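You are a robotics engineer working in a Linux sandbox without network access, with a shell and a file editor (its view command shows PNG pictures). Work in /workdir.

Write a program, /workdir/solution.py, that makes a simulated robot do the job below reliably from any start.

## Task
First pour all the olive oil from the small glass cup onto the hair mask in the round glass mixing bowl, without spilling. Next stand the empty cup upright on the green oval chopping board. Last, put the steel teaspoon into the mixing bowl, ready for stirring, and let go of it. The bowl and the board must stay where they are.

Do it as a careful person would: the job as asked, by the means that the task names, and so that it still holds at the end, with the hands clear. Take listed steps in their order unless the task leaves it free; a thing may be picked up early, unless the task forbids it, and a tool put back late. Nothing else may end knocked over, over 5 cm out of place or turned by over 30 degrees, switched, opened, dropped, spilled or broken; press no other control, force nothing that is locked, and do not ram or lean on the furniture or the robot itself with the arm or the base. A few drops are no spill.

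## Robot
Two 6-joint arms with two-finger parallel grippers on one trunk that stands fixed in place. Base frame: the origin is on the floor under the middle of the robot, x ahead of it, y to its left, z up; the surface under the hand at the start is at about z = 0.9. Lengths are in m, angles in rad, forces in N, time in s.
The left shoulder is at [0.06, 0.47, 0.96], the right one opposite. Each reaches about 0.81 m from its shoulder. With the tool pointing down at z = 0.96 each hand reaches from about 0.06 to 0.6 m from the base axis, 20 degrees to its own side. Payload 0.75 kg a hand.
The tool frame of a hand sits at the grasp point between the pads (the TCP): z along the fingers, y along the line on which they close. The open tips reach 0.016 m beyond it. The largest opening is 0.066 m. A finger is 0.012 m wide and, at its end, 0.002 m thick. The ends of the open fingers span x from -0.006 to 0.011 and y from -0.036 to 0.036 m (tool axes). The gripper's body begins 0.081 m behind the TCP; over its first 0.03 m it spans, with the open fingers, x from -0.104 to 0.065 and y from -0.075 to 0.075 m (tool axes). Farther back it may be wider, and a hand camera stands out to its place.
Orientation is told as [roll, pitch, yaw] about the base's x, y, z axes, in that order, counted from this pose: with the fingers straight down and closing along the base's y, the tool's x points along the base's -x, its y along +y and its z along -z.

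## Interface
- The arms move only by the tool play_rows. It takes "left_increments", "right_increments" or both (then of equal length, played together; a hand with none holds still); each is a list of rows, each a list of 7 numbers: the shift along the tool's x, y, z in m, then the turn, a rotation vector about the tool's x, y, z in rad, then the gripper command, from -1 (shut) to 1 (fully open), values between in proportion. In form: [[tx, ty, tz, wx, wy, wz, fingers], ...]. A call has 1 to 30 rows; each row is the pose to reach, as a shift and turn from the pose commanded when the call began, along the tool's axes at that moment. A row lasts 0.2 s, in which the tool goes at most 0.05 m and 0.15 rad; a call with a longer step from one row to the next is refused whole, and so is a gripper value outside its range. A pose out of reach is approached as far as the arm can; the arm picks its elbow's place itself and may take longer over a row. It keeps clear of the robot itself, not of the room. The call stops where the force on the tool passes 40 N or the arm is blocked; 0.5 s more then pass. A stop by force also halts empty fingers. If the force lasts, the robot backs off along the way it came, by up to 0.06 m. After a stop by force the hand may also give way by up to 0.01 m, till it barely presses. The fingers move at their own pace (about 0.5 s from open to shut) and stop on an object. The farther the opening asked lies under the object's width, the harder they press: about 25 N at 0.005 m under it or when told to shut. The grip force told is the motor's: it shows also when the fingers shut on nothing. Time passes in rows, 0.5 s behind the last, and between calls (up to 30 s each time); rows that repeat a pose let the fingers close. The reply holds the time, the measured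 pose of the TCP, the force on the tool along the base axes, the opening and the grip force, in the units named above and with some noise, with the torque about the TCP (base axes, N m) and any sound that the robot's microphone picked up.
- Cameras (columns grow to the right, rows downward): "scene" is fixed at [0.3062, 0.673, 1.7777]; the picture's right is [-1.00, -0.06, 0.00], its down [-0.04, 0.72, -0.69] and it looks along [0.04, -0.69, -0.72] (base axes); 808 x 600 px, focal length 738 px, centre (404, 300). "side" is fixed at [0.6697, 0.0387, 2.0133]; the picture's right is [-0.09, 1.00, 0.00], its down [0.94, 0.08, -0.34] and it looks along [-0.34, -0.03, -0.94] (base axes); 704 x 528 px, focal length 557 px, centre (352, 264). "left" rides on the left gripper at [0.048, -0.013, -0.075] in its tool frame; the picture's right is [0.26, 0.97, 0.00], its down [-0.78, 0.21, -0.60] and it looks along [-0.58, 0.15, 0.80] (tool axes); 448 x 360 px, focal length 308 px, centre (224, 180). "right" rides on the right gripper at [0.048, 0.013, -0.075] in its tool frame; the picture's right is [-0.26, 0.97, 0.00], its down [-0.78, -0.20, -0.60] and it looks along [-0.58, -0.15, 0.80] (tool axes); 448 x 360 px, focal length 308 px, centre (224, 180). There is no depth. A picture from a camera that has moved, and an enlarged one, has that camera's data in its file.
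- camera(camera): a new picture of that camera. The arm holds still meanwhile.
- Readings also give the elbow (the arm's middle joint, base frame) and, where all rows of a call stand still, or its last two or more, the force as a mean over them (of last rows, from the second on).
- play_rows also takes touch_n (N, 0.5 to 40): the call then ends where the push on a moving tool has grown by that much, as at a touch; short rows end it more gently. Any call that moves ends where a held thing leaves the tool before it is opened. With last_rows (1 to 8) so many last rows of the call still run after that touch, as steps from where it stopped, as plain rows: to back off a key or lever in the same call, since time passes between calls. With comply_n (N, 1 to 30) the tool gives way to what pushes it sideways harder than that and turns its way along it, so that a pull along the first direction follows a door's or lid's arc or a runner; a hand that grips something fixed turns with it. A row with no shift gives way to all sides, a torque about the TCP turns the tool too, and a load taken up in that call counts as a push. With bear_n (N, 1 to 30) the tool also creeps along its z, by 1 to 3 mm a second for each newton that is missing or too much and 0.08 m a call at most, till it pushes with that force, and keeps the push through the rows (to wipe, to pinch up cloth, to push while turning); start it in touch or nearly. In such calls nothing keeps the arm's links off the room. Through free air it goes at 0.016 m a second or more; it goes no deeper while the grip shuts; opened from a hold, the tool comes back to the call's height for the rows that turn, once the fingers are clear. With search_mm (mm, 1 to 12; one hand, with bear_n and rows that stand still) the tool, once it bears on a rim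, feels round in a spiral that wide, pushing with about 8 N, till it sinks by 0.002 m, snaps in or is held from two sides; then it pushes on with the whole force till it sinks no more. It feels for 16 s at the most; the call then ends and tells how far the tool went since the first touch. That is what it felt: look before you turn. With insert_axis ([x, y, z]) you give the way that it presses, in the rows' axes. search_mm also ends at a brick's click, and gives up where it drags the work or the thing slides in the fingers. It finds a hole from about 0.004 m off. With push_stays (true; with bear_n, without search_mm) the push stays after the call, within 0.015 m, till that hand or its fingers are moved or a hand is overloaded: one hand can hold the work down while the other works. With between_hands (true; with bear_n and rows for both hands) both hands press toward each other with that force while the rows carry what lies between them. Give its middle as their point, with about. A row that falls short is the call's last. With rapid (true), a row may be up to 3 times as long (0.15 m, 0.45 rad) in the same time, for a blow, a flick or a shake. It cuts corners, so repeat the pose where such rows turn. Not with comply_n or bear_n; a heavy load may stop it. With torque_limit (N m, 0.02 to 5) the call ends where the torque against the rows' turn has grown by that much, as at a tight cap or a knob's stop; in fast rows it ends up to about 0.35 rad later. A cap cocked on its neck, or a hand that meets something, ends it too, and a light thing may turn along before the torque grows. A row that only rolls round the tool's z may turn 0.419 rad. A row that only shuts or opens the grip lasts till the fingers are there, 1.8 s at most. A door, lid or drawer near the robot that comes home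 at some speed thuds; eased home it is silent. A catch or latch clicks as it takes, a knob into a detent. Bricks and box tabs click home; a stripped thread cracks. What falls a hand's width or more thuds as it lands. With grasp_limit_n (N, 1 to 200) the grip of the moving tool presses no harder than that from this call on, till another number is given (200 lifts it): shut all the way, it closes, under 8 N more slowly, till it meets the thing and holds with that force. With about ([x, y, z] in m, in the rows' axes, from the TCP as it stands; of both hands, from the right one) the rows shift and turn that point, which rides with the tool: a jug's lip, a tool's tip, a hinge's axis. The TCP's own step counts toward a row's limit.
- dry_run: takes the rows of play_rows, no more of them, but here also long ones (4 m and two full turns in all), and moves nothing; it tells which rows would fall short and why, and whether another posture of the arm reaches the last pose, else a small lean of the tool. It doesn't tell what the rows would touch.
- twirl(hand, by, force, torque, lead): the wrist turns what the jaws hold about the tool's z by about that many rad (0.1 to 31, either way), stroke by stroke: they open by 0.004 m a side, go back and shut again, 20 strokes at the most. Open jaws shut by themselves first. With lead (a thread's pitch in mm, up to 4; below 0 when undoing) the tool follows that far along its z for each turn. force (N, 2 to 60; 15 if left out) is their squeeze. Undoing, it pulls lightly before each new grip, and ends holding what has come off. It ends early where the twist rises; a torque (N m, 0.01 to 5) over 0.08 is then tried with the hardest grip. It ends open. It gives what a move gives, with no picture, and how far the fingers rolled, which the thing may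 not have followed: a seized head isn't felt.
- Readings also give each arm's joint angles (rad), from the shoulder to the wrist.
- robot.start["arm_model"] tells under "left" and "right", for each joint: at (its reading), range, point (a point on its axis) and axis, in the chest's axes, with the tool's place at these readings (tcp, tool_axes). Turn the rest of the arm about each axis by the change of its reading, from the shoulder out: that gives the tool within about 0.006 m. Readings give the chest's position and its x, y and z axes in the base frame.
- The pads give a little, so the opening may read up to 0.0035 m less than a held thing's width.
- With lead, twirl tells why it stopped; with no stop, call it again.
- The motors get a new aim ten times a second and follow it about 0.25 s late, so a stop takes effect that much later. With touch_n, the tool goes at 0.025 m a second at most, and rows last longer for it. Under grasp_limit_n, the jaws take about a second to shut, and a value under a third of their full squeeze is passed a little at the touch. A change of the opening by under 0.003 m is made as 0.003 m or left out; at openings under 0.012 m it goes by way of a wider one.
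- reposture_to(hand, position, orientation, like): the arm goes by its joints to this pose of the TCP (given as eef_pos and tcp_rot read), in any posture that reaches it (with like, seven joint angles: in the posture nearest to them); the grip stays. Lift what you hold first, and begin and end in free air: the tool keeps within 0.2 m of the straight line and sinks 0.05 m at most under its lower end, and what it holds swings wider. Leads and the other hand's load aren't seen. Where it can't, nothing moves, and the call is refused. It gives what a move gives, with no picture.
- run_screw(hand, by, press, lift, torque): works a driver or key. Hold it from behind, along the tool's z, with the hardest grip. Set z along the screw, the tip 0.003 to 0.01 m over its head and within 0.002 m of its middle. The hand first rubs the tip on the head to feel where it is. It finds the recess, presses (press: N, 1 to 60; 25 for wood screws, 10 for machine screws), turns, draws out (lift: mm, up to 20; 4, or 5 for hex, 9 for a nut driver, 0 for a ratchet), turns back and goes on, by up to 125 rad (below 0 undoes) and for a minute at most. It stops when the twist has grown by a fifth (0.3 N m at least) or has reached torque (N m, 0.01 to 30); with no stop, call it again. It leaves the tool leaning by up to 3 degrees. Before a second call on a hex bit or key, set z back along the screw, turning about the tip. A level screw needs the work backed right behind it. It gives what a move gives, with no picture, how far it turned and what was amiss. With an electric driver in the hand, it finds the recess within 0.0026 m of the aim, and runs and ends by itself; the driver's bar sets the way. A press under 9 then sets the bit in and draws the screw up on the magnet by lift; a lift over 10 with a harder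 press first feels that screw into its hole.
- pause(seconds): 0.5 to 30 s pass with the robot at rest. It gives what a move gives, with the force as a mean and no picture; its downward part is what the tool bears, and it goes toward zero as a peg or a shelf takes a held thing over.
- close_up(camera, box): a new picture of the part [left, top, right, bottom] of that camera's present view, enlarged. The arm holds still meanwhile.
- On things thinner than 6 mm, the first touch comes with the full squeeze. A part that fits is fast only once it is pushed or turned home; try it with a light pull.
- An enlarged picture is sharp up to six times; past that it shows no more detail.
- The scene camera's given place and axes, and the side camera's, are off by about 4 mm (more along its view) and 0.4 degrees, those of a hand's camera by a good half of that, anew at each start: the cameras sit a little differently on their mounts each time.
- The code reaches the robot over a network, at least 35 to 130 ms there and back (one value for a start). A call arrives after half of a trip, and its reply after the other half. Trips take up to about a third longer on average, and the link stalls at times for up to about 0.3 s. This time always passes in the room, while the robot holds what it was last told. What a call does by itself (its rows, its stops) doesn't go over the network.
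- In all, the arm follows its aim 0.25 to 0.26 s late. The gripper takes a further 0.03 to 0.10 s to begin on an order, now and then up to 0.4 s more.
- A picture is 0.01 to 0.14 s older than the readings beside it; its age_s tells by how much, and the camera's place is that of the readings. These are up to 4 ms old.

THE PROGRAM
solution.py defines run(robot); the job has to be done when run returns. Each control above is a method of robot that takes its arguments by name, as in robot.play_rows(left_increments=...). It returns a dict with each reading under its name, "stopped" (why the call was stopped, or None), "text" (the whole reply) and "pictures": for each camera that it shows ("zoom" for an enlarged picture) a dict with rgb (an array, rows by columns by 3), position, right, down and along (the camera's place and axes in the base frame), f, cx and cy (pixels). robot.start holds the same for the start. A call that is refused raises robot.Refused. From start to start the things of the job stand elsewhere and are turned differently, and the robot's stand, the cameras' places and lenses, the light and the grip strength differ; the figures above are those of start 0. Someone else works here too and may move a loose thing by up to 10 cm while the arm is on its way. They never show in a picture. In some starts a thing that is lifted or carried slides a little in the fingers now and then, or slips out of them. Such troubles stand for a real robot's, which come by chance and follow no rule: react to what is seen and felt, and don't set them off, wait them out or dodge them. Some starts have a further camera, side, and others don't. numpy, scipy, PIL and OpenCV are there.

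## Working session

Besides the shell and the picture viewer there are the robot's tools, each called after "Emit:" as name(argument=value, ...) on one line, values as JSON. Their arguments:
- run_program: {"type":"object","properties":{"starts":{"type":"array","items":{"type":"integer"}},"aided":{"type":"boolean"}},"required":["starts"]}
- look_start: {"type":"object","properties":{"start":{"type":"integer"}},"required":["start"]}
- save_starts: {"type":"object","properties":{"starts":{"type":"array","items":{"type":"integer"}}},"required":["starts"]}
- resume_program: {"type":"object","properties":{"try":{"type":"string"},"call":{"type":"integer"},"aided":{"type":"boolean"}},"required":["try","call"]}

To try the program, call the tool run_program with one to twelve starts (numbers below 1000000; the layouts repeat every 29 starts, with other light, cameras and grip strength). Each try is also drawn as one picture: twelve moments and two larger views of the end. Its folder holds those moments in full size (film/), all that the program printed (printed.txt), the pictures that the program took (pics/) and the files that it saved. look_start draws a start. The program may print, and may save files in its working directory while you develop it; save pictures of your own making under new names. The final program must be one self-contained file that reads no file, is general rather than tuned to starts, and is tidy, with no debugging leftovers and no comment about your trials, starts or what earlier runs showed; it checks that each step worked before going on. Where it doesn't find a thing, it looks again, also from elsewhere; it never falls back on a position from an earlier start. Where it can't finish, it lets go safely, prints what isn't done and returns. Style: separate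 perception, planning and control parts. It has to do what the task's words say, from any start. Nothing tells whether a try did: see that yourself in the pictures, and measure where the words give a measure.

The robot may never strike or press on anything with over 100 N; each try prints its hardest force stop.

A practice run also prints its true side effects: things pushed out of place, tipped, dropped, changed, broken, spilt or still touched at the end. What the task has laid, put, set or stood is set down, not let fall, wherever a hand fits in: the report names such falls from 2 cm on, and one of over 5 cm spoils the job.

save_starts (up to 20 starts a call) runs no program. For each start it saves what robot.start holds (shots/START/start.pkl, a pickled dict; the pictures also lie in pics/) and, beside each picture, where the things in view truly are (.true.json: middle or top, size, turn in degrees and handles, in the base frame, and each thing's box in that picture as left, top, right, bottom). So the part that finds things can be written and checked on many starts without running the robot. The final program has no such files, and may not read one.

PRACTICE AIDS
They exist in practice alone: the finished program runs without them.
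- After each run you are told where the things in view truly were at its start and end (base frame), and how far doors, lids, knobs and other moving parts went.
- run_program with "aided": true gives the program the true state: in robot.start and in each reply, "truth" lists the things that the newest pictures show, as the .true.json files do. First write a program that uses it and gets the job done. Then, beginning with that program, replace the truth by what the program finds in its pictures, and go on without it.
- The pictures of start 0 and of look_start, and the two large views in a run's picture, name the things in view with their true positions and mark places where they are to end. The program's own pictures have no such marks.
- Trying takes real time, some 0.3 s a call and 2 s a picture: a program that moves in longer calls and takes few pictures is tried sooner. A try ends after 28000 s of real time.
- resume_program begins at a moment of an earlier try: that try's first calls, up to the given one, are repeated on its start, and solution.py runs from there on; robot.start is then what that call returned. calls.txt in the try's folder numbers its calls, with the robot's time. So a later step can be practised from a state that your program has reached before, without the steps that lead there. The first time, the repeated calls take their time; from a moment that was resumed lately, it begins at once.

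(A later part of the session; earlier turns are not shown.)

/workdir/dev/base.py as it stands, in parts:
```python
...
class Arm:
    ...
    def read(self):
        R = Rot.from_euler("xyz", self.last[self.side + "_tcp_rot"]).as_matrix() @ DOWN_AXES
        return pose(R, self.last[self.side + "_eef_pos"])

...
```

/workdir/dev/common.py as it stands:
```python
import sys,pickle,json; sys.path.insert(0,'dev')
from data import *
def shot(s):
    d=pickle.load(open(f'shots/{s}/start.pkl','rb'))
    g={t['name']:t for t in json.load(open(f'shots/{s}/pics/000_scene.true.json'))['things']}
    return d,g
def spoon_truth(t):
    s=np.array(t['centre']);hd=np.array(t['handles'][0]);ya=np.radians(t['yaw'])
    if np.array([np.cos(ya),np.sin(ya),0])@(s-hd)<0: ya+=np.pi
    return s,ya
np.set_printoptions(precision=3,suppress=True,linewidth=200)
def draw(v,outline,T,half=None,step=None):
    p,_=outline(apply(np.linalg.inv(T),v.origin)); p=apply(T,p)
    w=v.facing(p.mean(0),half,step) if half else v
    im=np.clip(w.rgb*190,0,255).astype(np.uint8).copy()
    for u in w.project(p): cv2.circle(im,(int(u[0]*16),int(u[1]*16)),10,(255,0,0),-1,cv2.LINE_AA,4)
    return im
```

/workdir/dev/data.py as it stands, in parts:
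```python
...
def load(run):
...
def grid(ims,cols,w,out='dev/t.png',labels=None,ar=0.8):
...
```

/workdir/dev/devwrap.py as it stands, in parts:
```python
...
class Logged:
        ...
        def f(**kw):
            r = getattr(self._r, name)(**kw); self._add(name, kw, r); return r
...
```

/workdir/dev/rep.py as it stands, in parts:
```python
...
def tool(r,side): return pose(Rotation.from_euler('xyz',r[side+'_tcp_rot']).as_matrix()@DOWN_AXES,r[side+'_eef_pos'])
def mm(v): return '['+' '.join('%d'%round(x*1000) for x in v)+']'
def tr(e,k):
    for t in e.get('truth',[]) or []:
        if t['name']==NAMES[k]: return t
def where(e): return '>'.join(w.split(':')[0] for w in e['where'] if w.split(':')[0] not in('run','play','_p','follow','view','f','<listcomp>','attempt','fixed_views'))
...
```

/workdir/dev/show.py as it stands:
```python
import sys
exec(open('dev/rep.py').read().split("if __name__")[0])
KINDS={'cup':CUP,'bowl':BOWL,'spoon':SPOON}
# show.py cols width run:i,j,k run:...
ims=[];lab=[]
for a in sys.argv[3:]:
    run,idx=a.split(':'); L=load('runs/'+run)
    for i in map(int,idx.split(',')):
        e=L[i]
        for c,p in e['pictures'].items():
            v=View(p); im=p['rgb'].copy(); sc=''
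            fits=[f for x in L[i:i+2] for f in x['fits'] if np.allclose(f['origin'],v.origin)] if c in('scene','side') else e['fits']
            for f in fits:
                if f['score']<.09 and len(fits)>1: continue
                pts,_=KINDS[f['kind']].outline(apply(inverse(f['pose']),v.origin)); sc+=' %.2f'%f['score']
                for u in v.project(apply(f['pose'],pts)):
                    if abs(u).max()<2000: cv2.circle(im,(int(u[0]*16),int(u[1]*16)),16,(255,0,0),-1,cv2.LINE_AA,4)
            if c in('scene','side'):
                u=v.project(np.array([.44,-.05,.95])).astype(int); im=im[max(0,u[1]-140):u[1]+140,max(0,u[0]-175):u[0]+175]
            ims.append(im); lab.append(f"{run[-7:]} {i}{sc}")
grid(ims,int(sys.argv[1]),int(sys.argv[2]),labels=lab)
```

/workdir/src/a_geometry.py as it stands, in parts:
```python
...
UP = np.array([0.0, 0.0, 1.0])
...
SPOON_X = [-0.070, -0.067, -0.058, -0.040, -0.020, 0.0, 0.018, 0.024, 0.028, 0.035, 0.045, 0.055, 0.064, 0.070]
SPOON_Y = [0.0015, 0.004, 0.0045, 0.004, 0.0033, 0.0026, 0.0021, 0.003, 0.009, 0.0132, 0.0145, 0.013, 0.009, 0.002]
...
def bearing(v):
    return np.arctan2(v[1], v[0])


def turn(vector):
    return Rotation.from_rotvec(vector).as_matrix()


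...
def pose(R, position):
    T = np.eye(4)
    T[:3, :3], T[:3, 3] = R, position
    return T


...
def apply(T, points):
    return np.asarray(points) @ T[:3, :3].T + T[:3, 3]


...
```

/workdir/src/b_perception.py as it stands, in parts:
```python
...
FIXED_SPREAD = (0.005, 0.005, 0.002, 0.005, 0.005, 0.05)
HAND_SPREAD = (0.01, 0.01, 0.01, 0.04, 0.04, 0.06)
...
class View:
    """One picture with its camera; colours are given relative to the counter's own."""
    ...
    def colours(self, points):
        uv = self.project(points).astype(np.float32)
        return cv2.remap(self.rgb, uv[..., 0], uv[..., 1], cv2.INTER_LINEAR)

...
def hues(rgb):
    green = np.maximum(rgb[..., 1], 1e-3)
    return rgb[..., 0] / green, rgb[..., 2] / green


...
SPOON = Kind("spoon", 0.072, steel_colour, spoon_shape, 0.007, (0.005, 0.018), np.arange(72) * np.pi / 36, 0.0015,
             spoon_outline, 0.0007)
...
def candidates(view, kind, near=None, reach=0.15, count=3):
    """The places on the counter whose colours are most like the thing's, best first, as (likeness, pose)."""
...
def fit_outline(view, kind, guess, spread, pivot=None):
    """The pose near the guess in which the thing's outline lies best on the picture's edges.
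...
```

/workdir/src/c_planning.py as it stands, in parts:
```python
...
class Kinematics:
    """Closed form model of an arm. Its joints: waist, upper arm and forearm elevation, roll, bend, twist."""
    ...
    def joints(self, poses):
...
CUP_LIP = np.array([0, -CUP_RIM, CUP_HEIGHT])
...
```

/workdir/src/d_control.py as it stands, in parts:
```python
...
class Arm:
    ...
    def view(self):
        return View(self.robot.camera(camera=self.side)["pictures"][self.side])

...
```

```bash
cd /workdir; python3 dev/rep.py 008_start0 18 99 | grep -v "touch_down\|pour_oil left" | cut -c1-200; python3 dev/rep.py 008_start5 60 99 | cut -c1-200;  python3 dev/rep.py 008_start4 78 104 | cut -c1-200; python3 dev/show.py 5 350 008_start0:76,78 008_start4:81,83,86,88,92,95,97,100,105,106
```

```text
18 pour_oil  t30 [469 -46 1082] lag[0 -1 6] w4.5 Fz-2 | [450 -58 1047] tilt 25 z[1003 1090]
19 pour_oil>reach  t31 [470 -48 1065] lag[1 1 1] w4.5 Fz-1 | [451 -59 1030] tilt 24 z[986 1074]
20 pour_oil>reach  t32 [470 -45 1058] lag[0 1 4] w4.5 Fz7 | [451 -56 1023] tilt 24 z[979 1067]
21 pour_oil>check_cup left {cup 0.27 0.41 [442 -66 1042] d[0 -3 -4] r[ 0 -2  0]}
22 pour_oil>survey scene
23 pour_oil>survey side {bowl 0.12 0.66 [437 -77 971] d[0 -4 1] r[0 0 2]} {bowl 0.16 0.62 [427 -82 971] d[-6 3 1] r[0 0 3]}
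24 pour_oil  t36 [460 -52 1067] lag[0 1 6] w4.5 Fz6 | [451 -57 1027] tilt 44 z[974 1080]
26 pour_oil  t39 [442 -63 1072] lag[0 0 1] w4.5 Fz4 | [446 -59 1031] tilt 64 z[975 1088]
28 pour_oil  t41 [423 -77 1064] lag[-1 0 1] w4.5 Fz6 | [438 -66 1028] tilt 83 z[976 1081]
30 pour_oil  t44 [401 -91 1080] lag[-1 0 6] w4.5 Fz2 | [426 -72 1053] tilt 104 z[998 1108]
32 pour_oil  t45 [390 -98 1100] lag[-1 1 9] w4.5 Fz0 | [419 -77 1078] tilt 113 z[1022 1134]
34 pour_oil 
36 pour_oil>survey scene
37 pour_oil>survey side
38 pour_oil  t55 [462 -54 1034] lag[0 4 33] w3.7 Fz-6 | [452 -60 994] tilt 40 z[943 1046]
39 stand_cup>survey scene
40 stand_cup>survey side
41 stand_cup>check_cup left {cup 0.26 0.39 [439 -74 1010] d[2 -5 -4] r[-4 -2  1]}
42 stand_cup  t61 [508 262 1042] lag[-1 0 3] w3.7 Fz5 | [480 239 1019] tilt 5 z[991 1048]
43 stand_cup>check_cup left {cup 0.29 0.36 [480 239 1044] d[0 -2 -3] r[-2 -1  2]}
44 stand_cup>reach  t63 [505 260 997] lag[0 -1 -2] w3.7 Fz4 | [477 237 974] tilt 3 z[946 1001]
55 stand_cup>set_fingers  t75 [507 259 955] lag[-2 0 -3] w33.8 Fz-2 | [479 235 930] tilt 0 z[905 956]
56 stand_cup>shift>reach  t78 [490 289 993] lag[-1 1 13] w33.8 Fz-4 | [479 235 930] tilt 0 z[905 956]
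57 stand_cup>shift>reach  t79 [488 290 1006] lag[1 0 17] w33.8 Fz-8 | [479 235 930] tilt 0 z[905 956]
58 stand_cup left
59 stand_cup>shift>reach  t80 [490 290 1046] lag[-1 0 17] w33.8 Fz-10 | [479 235 930] tilt 0 z[905 956]
60 stand_cup>travel  t84 [303 469 1152] lag[-3 1 8] w33.8 Fz-9 | [479 235 930] tilt 0 z[905 956]
61 put_spoon>survey scene
62 put_spoon>survey side {spoon 0.23 1.00 [460 -379 900] d[2 -4 0] r[0 0 3]} {spoon 0.11 1.00 [246 124 900] d[8 -2 0] r[ 0  0 -4]} {spoon 0.26 1.00 [445 -382 900] d[1 0 0] r[0 0 2]} {bowl 0.17 1.00 [4
63 put_spoon>sight>travel  t90 [350 -406 1039] lag[-2 1 2] w66.0 Fz6 | [443 -383 907] tilt 0 z[900 914]
64 put_spoon>sight right {spoon 0.29 1.00 [454 -367 907] d[-13 -1 7] r[ 1 -3 -3]} {spoon 0.11 1.00 [539 -377 915] d[-2 -7 15] r[-2  0 -3]} {spoon 0.16 0.56 [374 -360 902] d[-19 0 2] r[1 1 3]}
65 put_spoon>travel  t97 [490 -373 1032] lag[2 1 0] w66.0 Fz-9 | [443 -383 907] tilt 0 z[900 914]
66 put_spoon right {spoon 0.30 0.98 [447 -369 897] d[-7 -2 -10] r[ 0 -2  1]}
67 put_spoon>reach  t100 [429 -367 973] lag[-2 2 9] w32.0 Fz2 | [443 -383 907] tilt 0 z[900 914]
68 put_spoon>reach  t101 [425 -364 950] lag[-2 1 7] w32.0 Fz3 | [443 -383 907] tilt 0 z[900 914]
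69 put_spoon right {spoon 0.33 0.60 [440 -373 898] d[-7 -4 1] r[ 0  0 -1]}
70 put_spoon>reach  t103 [418 -369 937] lag[-2 0 7] w32.0 Fz0 | [443 -383 907] tilt 0 z[900 914]
78 put_spoon right
79 put_spoon>set_fingers  t111 [417 -369 918] lag[-2 0 -4] w6.5 Fz6 | [444 -378 907] tilt 2 z[899 915]
80 put_spoon right
81 put_spoon>shift>reach  t115 [416 -371 1002] lag[0 0 0] w0.0 Fz-0 STOP | [401 -374 907] tilt 5 z[899 915] stopped in row 10 (right hand): the held thing left the tool; the commanded pose is now the 
60 stand_cup>shift>reach  t83 [479 332 988] lag[-1 0 13] w33.9 Fz-7 | [472 285 930] tilt 0 z[905 956]
61 stand_cup>shift>reach  t84 [482 334 1005] lag[0 0 13] w33.9 Fz-9 | [472 285 930] tilt 0 z[905 956]
62 stand_cup left
63 stand_cup>shift>reach  t86 [482 334 1044] lag[0 0 15] w33.9 Fz-9 | [472 285 930] tilt 0 z[905 956]
64 stand_cup>travel  t89 [304 470 1154] lag[-5 0 6] w33.9 Fz-8 | [472 285 930] tilt 0 z[905 956]
65 put_spoon>survey scene
66 put_spoon>survey side {spoon 0.20 1.00 [408 -250 900] d[3 0 0] r[ 0  0 -3]} {spoon 0.11 0.94 [624 -225 900] d[-1 1 0] r[0 0 1]} {spoon 0.29 1.00 [393 -262 899] d[0 -1 -1] r[0 0 1]} {spoon 0.12 1.00
67 put_spoon>sight>travel  t96 [308 -314 1039] lag[1 0 2] w65.9 Fz7 | [393 -262 907] tilt 0 z[900 914]
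68 put_spoon>sight right {spoon 0.21 1.00 [383 -256 901] d[2 0 1] r[1 0 0]} {spoon 0.17 0.43 [309 -319 891] d[-15 -3 -9] r[ 1 -2 -2]} {spoon 0.19 1.00 [555 -144 888] d[15 -17 -12] r[-5  3  8]}
69 put_spoon>travel  t98 [350 -282 1028] lag[4 1 -1] w65.9 Fz-7 | [393 -262 907] tilt 0 z[900 914]
70 put_spoon right {spoon 0.17 0.99 [385 -257 903] d[2 -1 2] r[ 1 -1  0]}
71 put_spoon>reach  t101 [403 -244 989] lag[2 3 0] w32.0 Fz-4 | [393 -262 907] tilt 2 z[899 915]
72 put_spoon>reach  t103 [404 -239 959] lag[-1 0 -5] w32.0 Fz7 | [400 -348 907] tilt 18 z[896 919]
73 put_spoon>reach  t104 [402 -241 955] lag[-2 -2 -5] w32.0 Fz5 | [400 -348 907] tilt 18 z[896 919]
74 put_spoon right {spoon 0.11 0.51 [382 -244 905] d[-3 13 2] r[0 0 5]} the spoon is not where it was
78 put_spoon>touch_down  t114 [407 -286 916] lag[-3 0 -7] w31.6 Fz17 | [430 -282 907] tilt 0 z[900 914]
79 put_spoon>touch_down  t116 [407 -286 916] lag[-3 0 -11] w31.6 Fz22 | [430 -282 907] tilt 0 z[900 914]
80 put_spoon>touch_down  t116 [407 -286 916] lag[-2 0 -7] w31.6 Fz13 | [430 -282 907] tilt 0 z[900 914]
81 put_spoon right
82 put_spoon>set_fingers  t118 [407 -286 916] lag[-2 -1 -7] w6.1 Fz14 | [430 -280 908] tilt 7 z[898 917]
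83 put_spoon right
84 put_spoon>shift>reach  t121 [405 -287 995] lag[0 1 14] w6.1 Fz-9 | [428 -282 985] tilt 7 z[973 997]
85 put_spoon>shift>reach  t122 [408 -286 1016] lag[-1 1 14] w6.1 Fz-9 | [431 -281 1008] tilt 6 z[999 1017]
86 put_spoon right
87 put_spoon>sight>travel  t129 [395 -91 1081] lag[1 3 3] w6.0 Fz-7 | [387 -102 1062] tilt 30 z[1021 1104]
88 put_spoon>sight right {bowl 0.19 0.69 [468 4 968] d[3 5 -2] r[-1  1  1]}
89 put_spoon>travel  t132 [482 18 1069] lag[0 2 7] w5.8 Fz-6 | [479 16 1047] tilt 53 z[987 1108]
90 put_spoon>reach  t135 [495 37 1012] lag[0 0 0] w5.8 Fz6 | [493 35 990] tilt 55 z[929 1052]
91 put_spoon>reach  t136 [495 37 1006] lag[-1 -1 0] w5.8 Fz4 | [493 35 984] tilt 55 z[923 1046]
92 put_spoon right {bowl 0.16 0.22 [473 7 970] d[5 4 2] r[ 0 -1  1]}
93 put_spoon>reach  t139 [504 45 974] lag[1 1 3] w5.8 Fz-0 | [500 42 955] tilt 47 z[899 1011]
94 put_spoon>reach  t140 [505 46 974] lag[2 2 7] w5.8 Fz-2 | [502 43 954] tilt 46 z[899 1010]
95 put_spoon>reach  t140 [506 48 976] lag[1 2 9] w5.8 Fz-1 | [503 44 956] tilt 46 z[900 1012]
96 put_spoon>reach  t141 [508 48 977] lag[-1 1 10] w5.8 Fz3 | [504 44 957] tilt 47 z[901 1013]
97 put_spoon right
98 put_spoon>set_fingers  t144 [508 48 976] lag[-1 1 11] w23.6 Fz2 | [500 39 950] tilt 41 z[899 1002]
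99 put_spoon right
100 put_spoon>shift>reach  t147 [487 24 1024] lag[-3 -3 27] w23.6 Fz0 | [500 39 950] tilt 41 z[899 1002]
101 put_spoon>shift>reach  t148 [484 21 1041] lag[-3 -3 27] w23.6 Fz1 | [500 39 950] tilt 41 z[899 1002]
102 put_spoon right
103 put_spoon>shift>reach  t150 [483 20 1086] lag[-2 -2 22] w23.6 Fz-8 | [500 39 950] tilt 41 z[899 1002]
104 put_spoon>travel  t155 [305 -470 1157] lag[-5 0 3] w23.6 Fz7 | [500 39 950] tilt 41 z[899 1002]
```

View /workdir/dev/t.png

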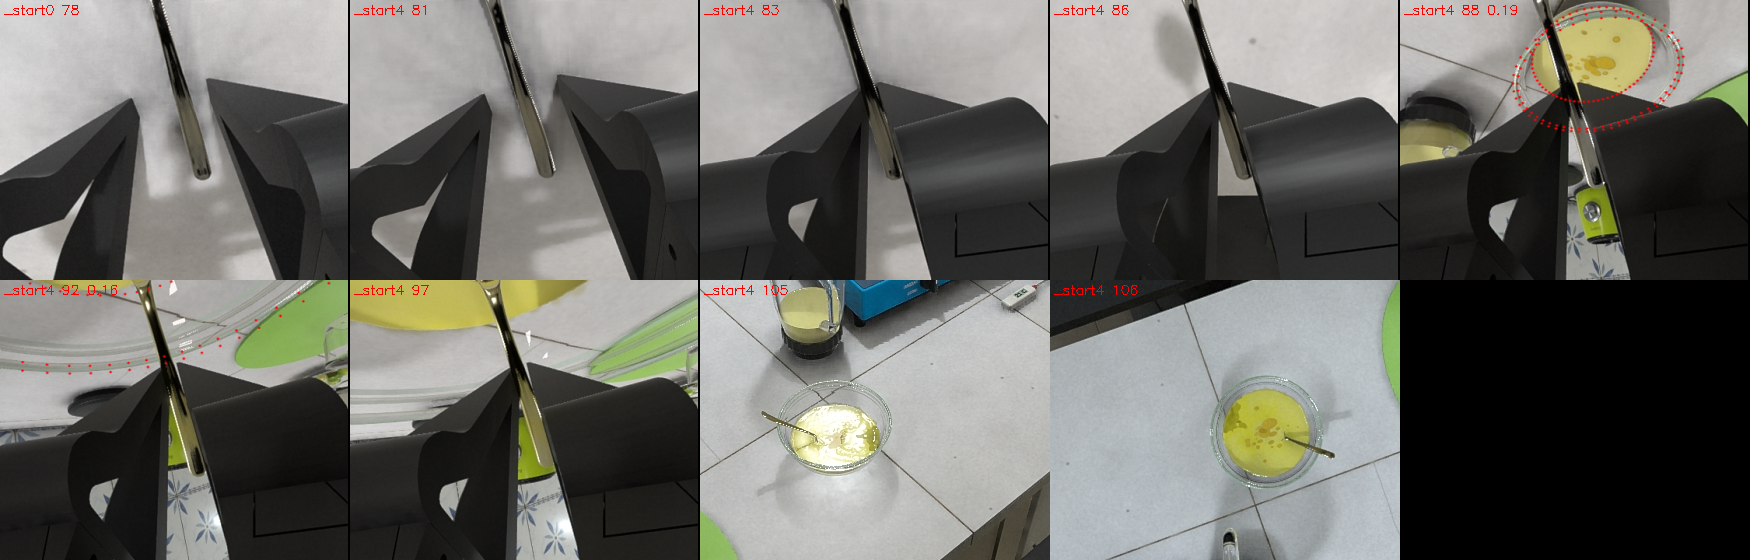

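```bash
cd /workdir; python3 dev/rep.py 008_start0 71 81 | cut -c1-150; python3 - <<'E'
import sys; sys.argv=['x']
exec(open('dev/rep.py').read().split("if __name__")[0])
L=pickle.load(open('runs/008_start0/log.pkl','rb')); print(L[81]['text'][:60], L[81]['stopped'], [ (e['right_gripper_force']) for e in L[79:82] if 't' in e and 'right_gripper_force' in e]); print(np.round([r[2] for r in L[81]['kw']['right_increments']],3))
import glob
for run in sorted(glob.glob('runs/008_*')):
    L=pickle.load(open(run+'/log.pkl','rb')); K={a:Kinematics(L[0]['arm_model'][a],np.array(L[0]['chest position'])) for a in('left','right')}
    out=run[-7:]
    for s in('left','right'):
        prev=K[s].joints(tool(L[0],s)[None])[0]; R=[]
        for e in L:
            if e.get('side')==s and not e['stopped']:
                q,qa=K[s].joints(np.array([tool(e,s),e['aim']])); f=lambda q:np.array([q[0],q[1],q[2]-q[1],q[3],q[4],q[5]])
                R.append((f(q)-f(prev),f(qa)-f(q))); prev=q
        d,l=map(np.array,zip(*R))
        out+=f' {s[0]} '+' '.join('%d/%d'%(1000*np.median(l[d[:,j]>.02,j]),1000*np.median(l[d[:,j]<-.02,j])) for j in range(6) if (d[:,j]>.02).any() and (d[:,j]<-.02).any())
    print(out)
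    print('    ',[ (i,where(e).split('>')[1],tr(e,'spoon')['tilt'],round(e['right_grip_width']*1000,1),e['right_gripper_force']) for i,e in enumerate(L) if e.get('side')=='right' and e['right_grip_width']<.012 and tr(e,'spoon')][:4])
E
```

```text
71 put_spoon>touch_down  t104 [417 -369 929] lag[-1 0 1] w32.0 Fz4 | [443 -383 907] tilt 0 z[900 914]
72 put_spoon>touch_down  t105 [418 -369 928] lag[-2 0 -2] w32.0 Fz6 | [443 -383 907] tilt 0 z[900 914]
73 put_spoon>touch_down  t106 [418 -369 926] lag[-2 0 -4] w32.0 Fz7 | [443 -383 907] tilt 0 z[900 914]
74 put_spoon>touch_down  t107 [418 -369 923] lag[-2 0 -5] w32.0 Fz7 | [443 -383 907] tilt 0 z[900 914]
75 put_spoon>touch_down  t108 [418 -369 919] lag[-2 0 -5] w32.0 Fz8 | [443 -383 907] tilt 0 z[900 914]
76 put_spoon>touch_down  t109 [418 -369 918] lag[-2 0 -8] w31.5 Fz17 | [443 -383 907] tilt 0 z[900 914]
77 put_spoon>touch_down  t110 [418 -369 918] lag[-2 0 -4] w31.5 Fz11 | [443 -383 907] tilt 0 z[900 914]
78 put_spoon right
79 put_spoon>set_fingers  t111 [417 -369 918] lag[-2 0 -4] w6.5 Fz6 | [444 -378 907] tilt 2 z[899 915]
80 put_spoon right
81 put_spoon>shift>reach  t115 [416 -371 1002] lag[0 0 0] w0.0 Fz-0 STOP | [401 -374 907] tilt 5 z[899 915] stopped in row 10 (right hand): the held t
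t: 114.6
left_eef_pos: [0.3013, 0.4704, 1.1575]
left_tcp_rot stopped in row 10 (right hand): the held thing left the tool; the commanded pose is now the measured one [25.1, 19.7]
[-0.003 -0.01  -0.022 -0.035 -0.05  -0.065 -0.078 -0.089 -0.097 -0.1  ]
_start0 l 4/-1 30/0 12/-5 -2/-14 2/-8 1/-1 r 24/-5 8/-9 1/-5 2/-4
     [(79, 'set_fingers', 2, 6.5, 25.1), (81, 'shift', 5, 0.0, 19.7)]
_start1 l 1/-1 26/0 7/-6 -2/-11 0/-7 3/-3 r -2/-5 27/-3 11/-6 0/9 1/-8 0/-6
     [(78, 'set_fingers', 6, 6.5, 23.3), (80, 'shift', 8, 6.5, 23.1), (81, 'shift', 6, 6.5, 23.6), (83, 'sight', 19, 6.5, 23.3)]
start10 l 5/-2 30/-2 7/-3 0/-15 1/-5 5/1 r 1/-4 34/-1 6/-6 10/6 -1/-8 1/-5
     [(78, 'set_fingers', 14, 6.6, 26.1), (80, 'shift', 11, 6.6, 25.6), (81, 'shift', 14, 6.6, 26.0), (83, 'sight', 20, 6.6, 25.9)]
_start3 l 3/-1 30/0 7/-5 0/-12 2/-7 3/-3 r 2/-2 35/0 3/-5 0/-5 4/-7
     [(81, 'set_fingers', 0, 6.3, 32.5), (83, 'shift', 2, 6.3, 32.7), (84, 'shift', 0, 6.3, 32.9), (86, 'sight', 21, 6.3, 33.1)]
_start4 l 2/-2 32/-3 6/-7 -1/-10 3/-9 1/0 r 0/0 31/0 5/-7 -1/-8 3/-3
     [(82, 'set_fingers', 7, 6.1, 32.4), (84, 'shift', 7, 6.1, 32.6), (85, 'shift', 6, 6.1, 33.1), (87, 'sight', 30, 6.0, 32.9)]
_start5 l 3/0 29/0 6/-4 -3/-12 0/-5 2/-4 r 10/-8 9/-9 3/-13
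     []
```

```bash
cd /workdir; cat > dev/t_acc.py <<'E'
import sys,glob
pats=sys.argv[1:]
exec(open('dev/rep.py').read().split("if __name__")[0])
for run in sorted(r for p in pats for r in glob.glob('runs/'+p)):
    L=pickle.load(open(run+'/log.pkl','rb')); b=np.array(tr(L[0],'bowl')['centre']); b[2]=.971; out=run[5:]
    # pour: true lip relative to the bowl at about 64 and 84 degrees
    for i,e in enumerate(L):
        if e.get('side')=='left' and e['hold'] and 55<tr(e,'cup')['tilt']<90 and 'pour' in where(e):
            C=tool(e,'left')@e['hold'][1]; d=np.array(tr(e,'cup')['centre'])-apply(C,[0,0,.0255]); lip=apply(C,CUP_LIP)+d-b
            out+=f" lip{mm(lip)}"
    fits=[(i,f) for i,e in enumerate(L) for f in e['fits'] if f['kind']=='bowl' and e['kw'].get('camera')=='right' and f['score']>.11]
    E=[e for e in L if e.get('side')=='right' and e['hold'] and tr(e,'spoon') and tr(e,'spoon')['tilt']>38 and e['right_eef_pos'][2]<1.02 and e['right_grip_width']<.01]
    if fits and E:
        e=E[-1]; S=tool(e,'right')@e['hold'][1]; d=np.array(tr(e,'spoon')['centre'])-apply(S,[0,0,.007]); A=turn(-bearing(-S[:3,0])*UP)
        out+=' | spoon err'+mm(A@d)+f" tilt {tr(E[0],'spoon')['tilt']}>{tr(e,'spoon')['tilt']}"+''.join(f" fit{i} {f['score']:.2f}{mm(A@(apply(f['pose'],[0,0,.071])+d-b))}" for i,f in fits)
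        t=[tr(e,'spoon') for e in L if tr(e,'spoon')][-1]; out+=f" end r{np.linalg.norm(np.array(t['centre'])[:2]-b[:2])*1000:.0f} tilt {t['tilt']}"
    print(out)
E
python3 dev/t_acc.py '008*'
cat > dev/t_sp.py <<'E'
import sys,glob
exec(open('dev/rep.py').read().split("if __name__")[0])
def plain(view,T):
    x=np.linspace(-.075,.08,24); side=np.interp(x,SPOON_X,SPOON_Y)+.012
    pts=np.array([np.column_stack([x,s*(side+d),0*x]) for s in(-1,1) for d in (0,.008)])
    rgb=view.colours(apply(T,pts)); g=rgb.mean(-1); red,blue=hues(rgb); ok=(g>.55)&(g<1.3)&(abs(red-1)<.1)&(abs(blue-1)<.13)
    return ok.sum()/max((g>.3).sum(),1)
R=[]
def ev(v,near,c,tag):
    for lk,P in candidates(v,SPOON,near):
        if lk<.2: continue
        f=fit_outline(v,SPOON,P,HAND_SPREAD if near is not None else FIXED_SPREAD); R.append((np.linalg.norm(f.pose[:2,3]-c[:2])<.03,tag,lk,f.score,f.seen,plain(v,f.pose),draw(v,spoon_outline,f.pose,.09,.001)))
for run in glob.glob('runs/005*')+glob.glob('runs/008*'):
    L=load(run); c=np.array(tr(L[0],'spoon')['centre'])
    for e in L:
        if e.get('tag') in('spoon_far','spoon_look') or ('where' in e and e['fits'] and e['fits'][0]['kind']=='spoon' and where(e).endswith('sight')): ev(View(e['pictures']['right']),pose(np.eye(3),c),c,'h')
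for s in range(0,29):
    d,g=shot(s); ev(View(d['pictures']['scene']),None,np.array(g['teaspoon']['centre']),'f')
for tag in 'hf':
    for ok in (True,False):
        A=np.array([r[2:6] for r in R if r[0]==ok and r[1]==tag]); print(tag,ok,len(A),'min',A.min(0),'med',np.median(A,0),'max',A.max(0))
m=lambda r:r[2]*r[3]*r[5]
S=sorted([r for r in R if r[0]],key=m)[:8]+sorted([r for r in R if not r[0]],key=m)[::-1][:8]
grid([r[6] for r in S],8,200,labels=['%s%s %.2f %.2f %.1f %.2f'%('FT'[int(r[0])],*r[1:6]) for r in S],ar=1)
E
python3 dev/t_sp.py
```

```text
008_start0 lip[-11 4 36] lip[-10 2 21]
008_start1 lip[-12 -7 34] lip[-15 -9 25] | spoon err[-3 9 2] tilt 47>43 fit84 0.24[-10 10 -5] fit90 0.28[-3 -3 -4] end r41 tilt 39
008_start10 lip[-25 16 50] lip[-27 19 49] | spoon err[-10 -4 -9] tilt 46>45 fit84 0.19[-3 -3 -5] fit90 0.19[-2 -7 -5] end r44 tilt 42
008_start3 lip[-16 7 41] lip[-16 12 39] | spoon err[0 1 -5] tilt 52>50 fit87 0.20[-4 9 2] fit90 0.13[-6 8 0] end r40 tilt 40
008_start4 lip[-10 -18 47] lip[-11 -15 55] | spoon err[3 1 3] tilt 55>47 fit88 0.19[5 5 0] fit92 0.16[11 3 2] end r49 tilt 41
008_start5 lip[-17 -2 33]
h True 22 min [0.711 0.18  0.918 0.957] med [0.844 0.218 1.    1.   ] max [0.954 0.299 1.    1.   ]
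h False 44 min [0.266 0.044 0.282 0.581] med [0.456 0.105 0.645 0.965] max [0.631 0.218 1.    1.   ]
f True 28 min [0.62  0.145 0.809 0.936] med [0.901 0.224 1.    1.   ] max [0.968 0.273 1.    1.   ]
f False 59 min [0.522 0.06  0.764 0.389] med [0.58  0.082 1.    0.895] max [0.686 0.176 1.    1.   ]
```

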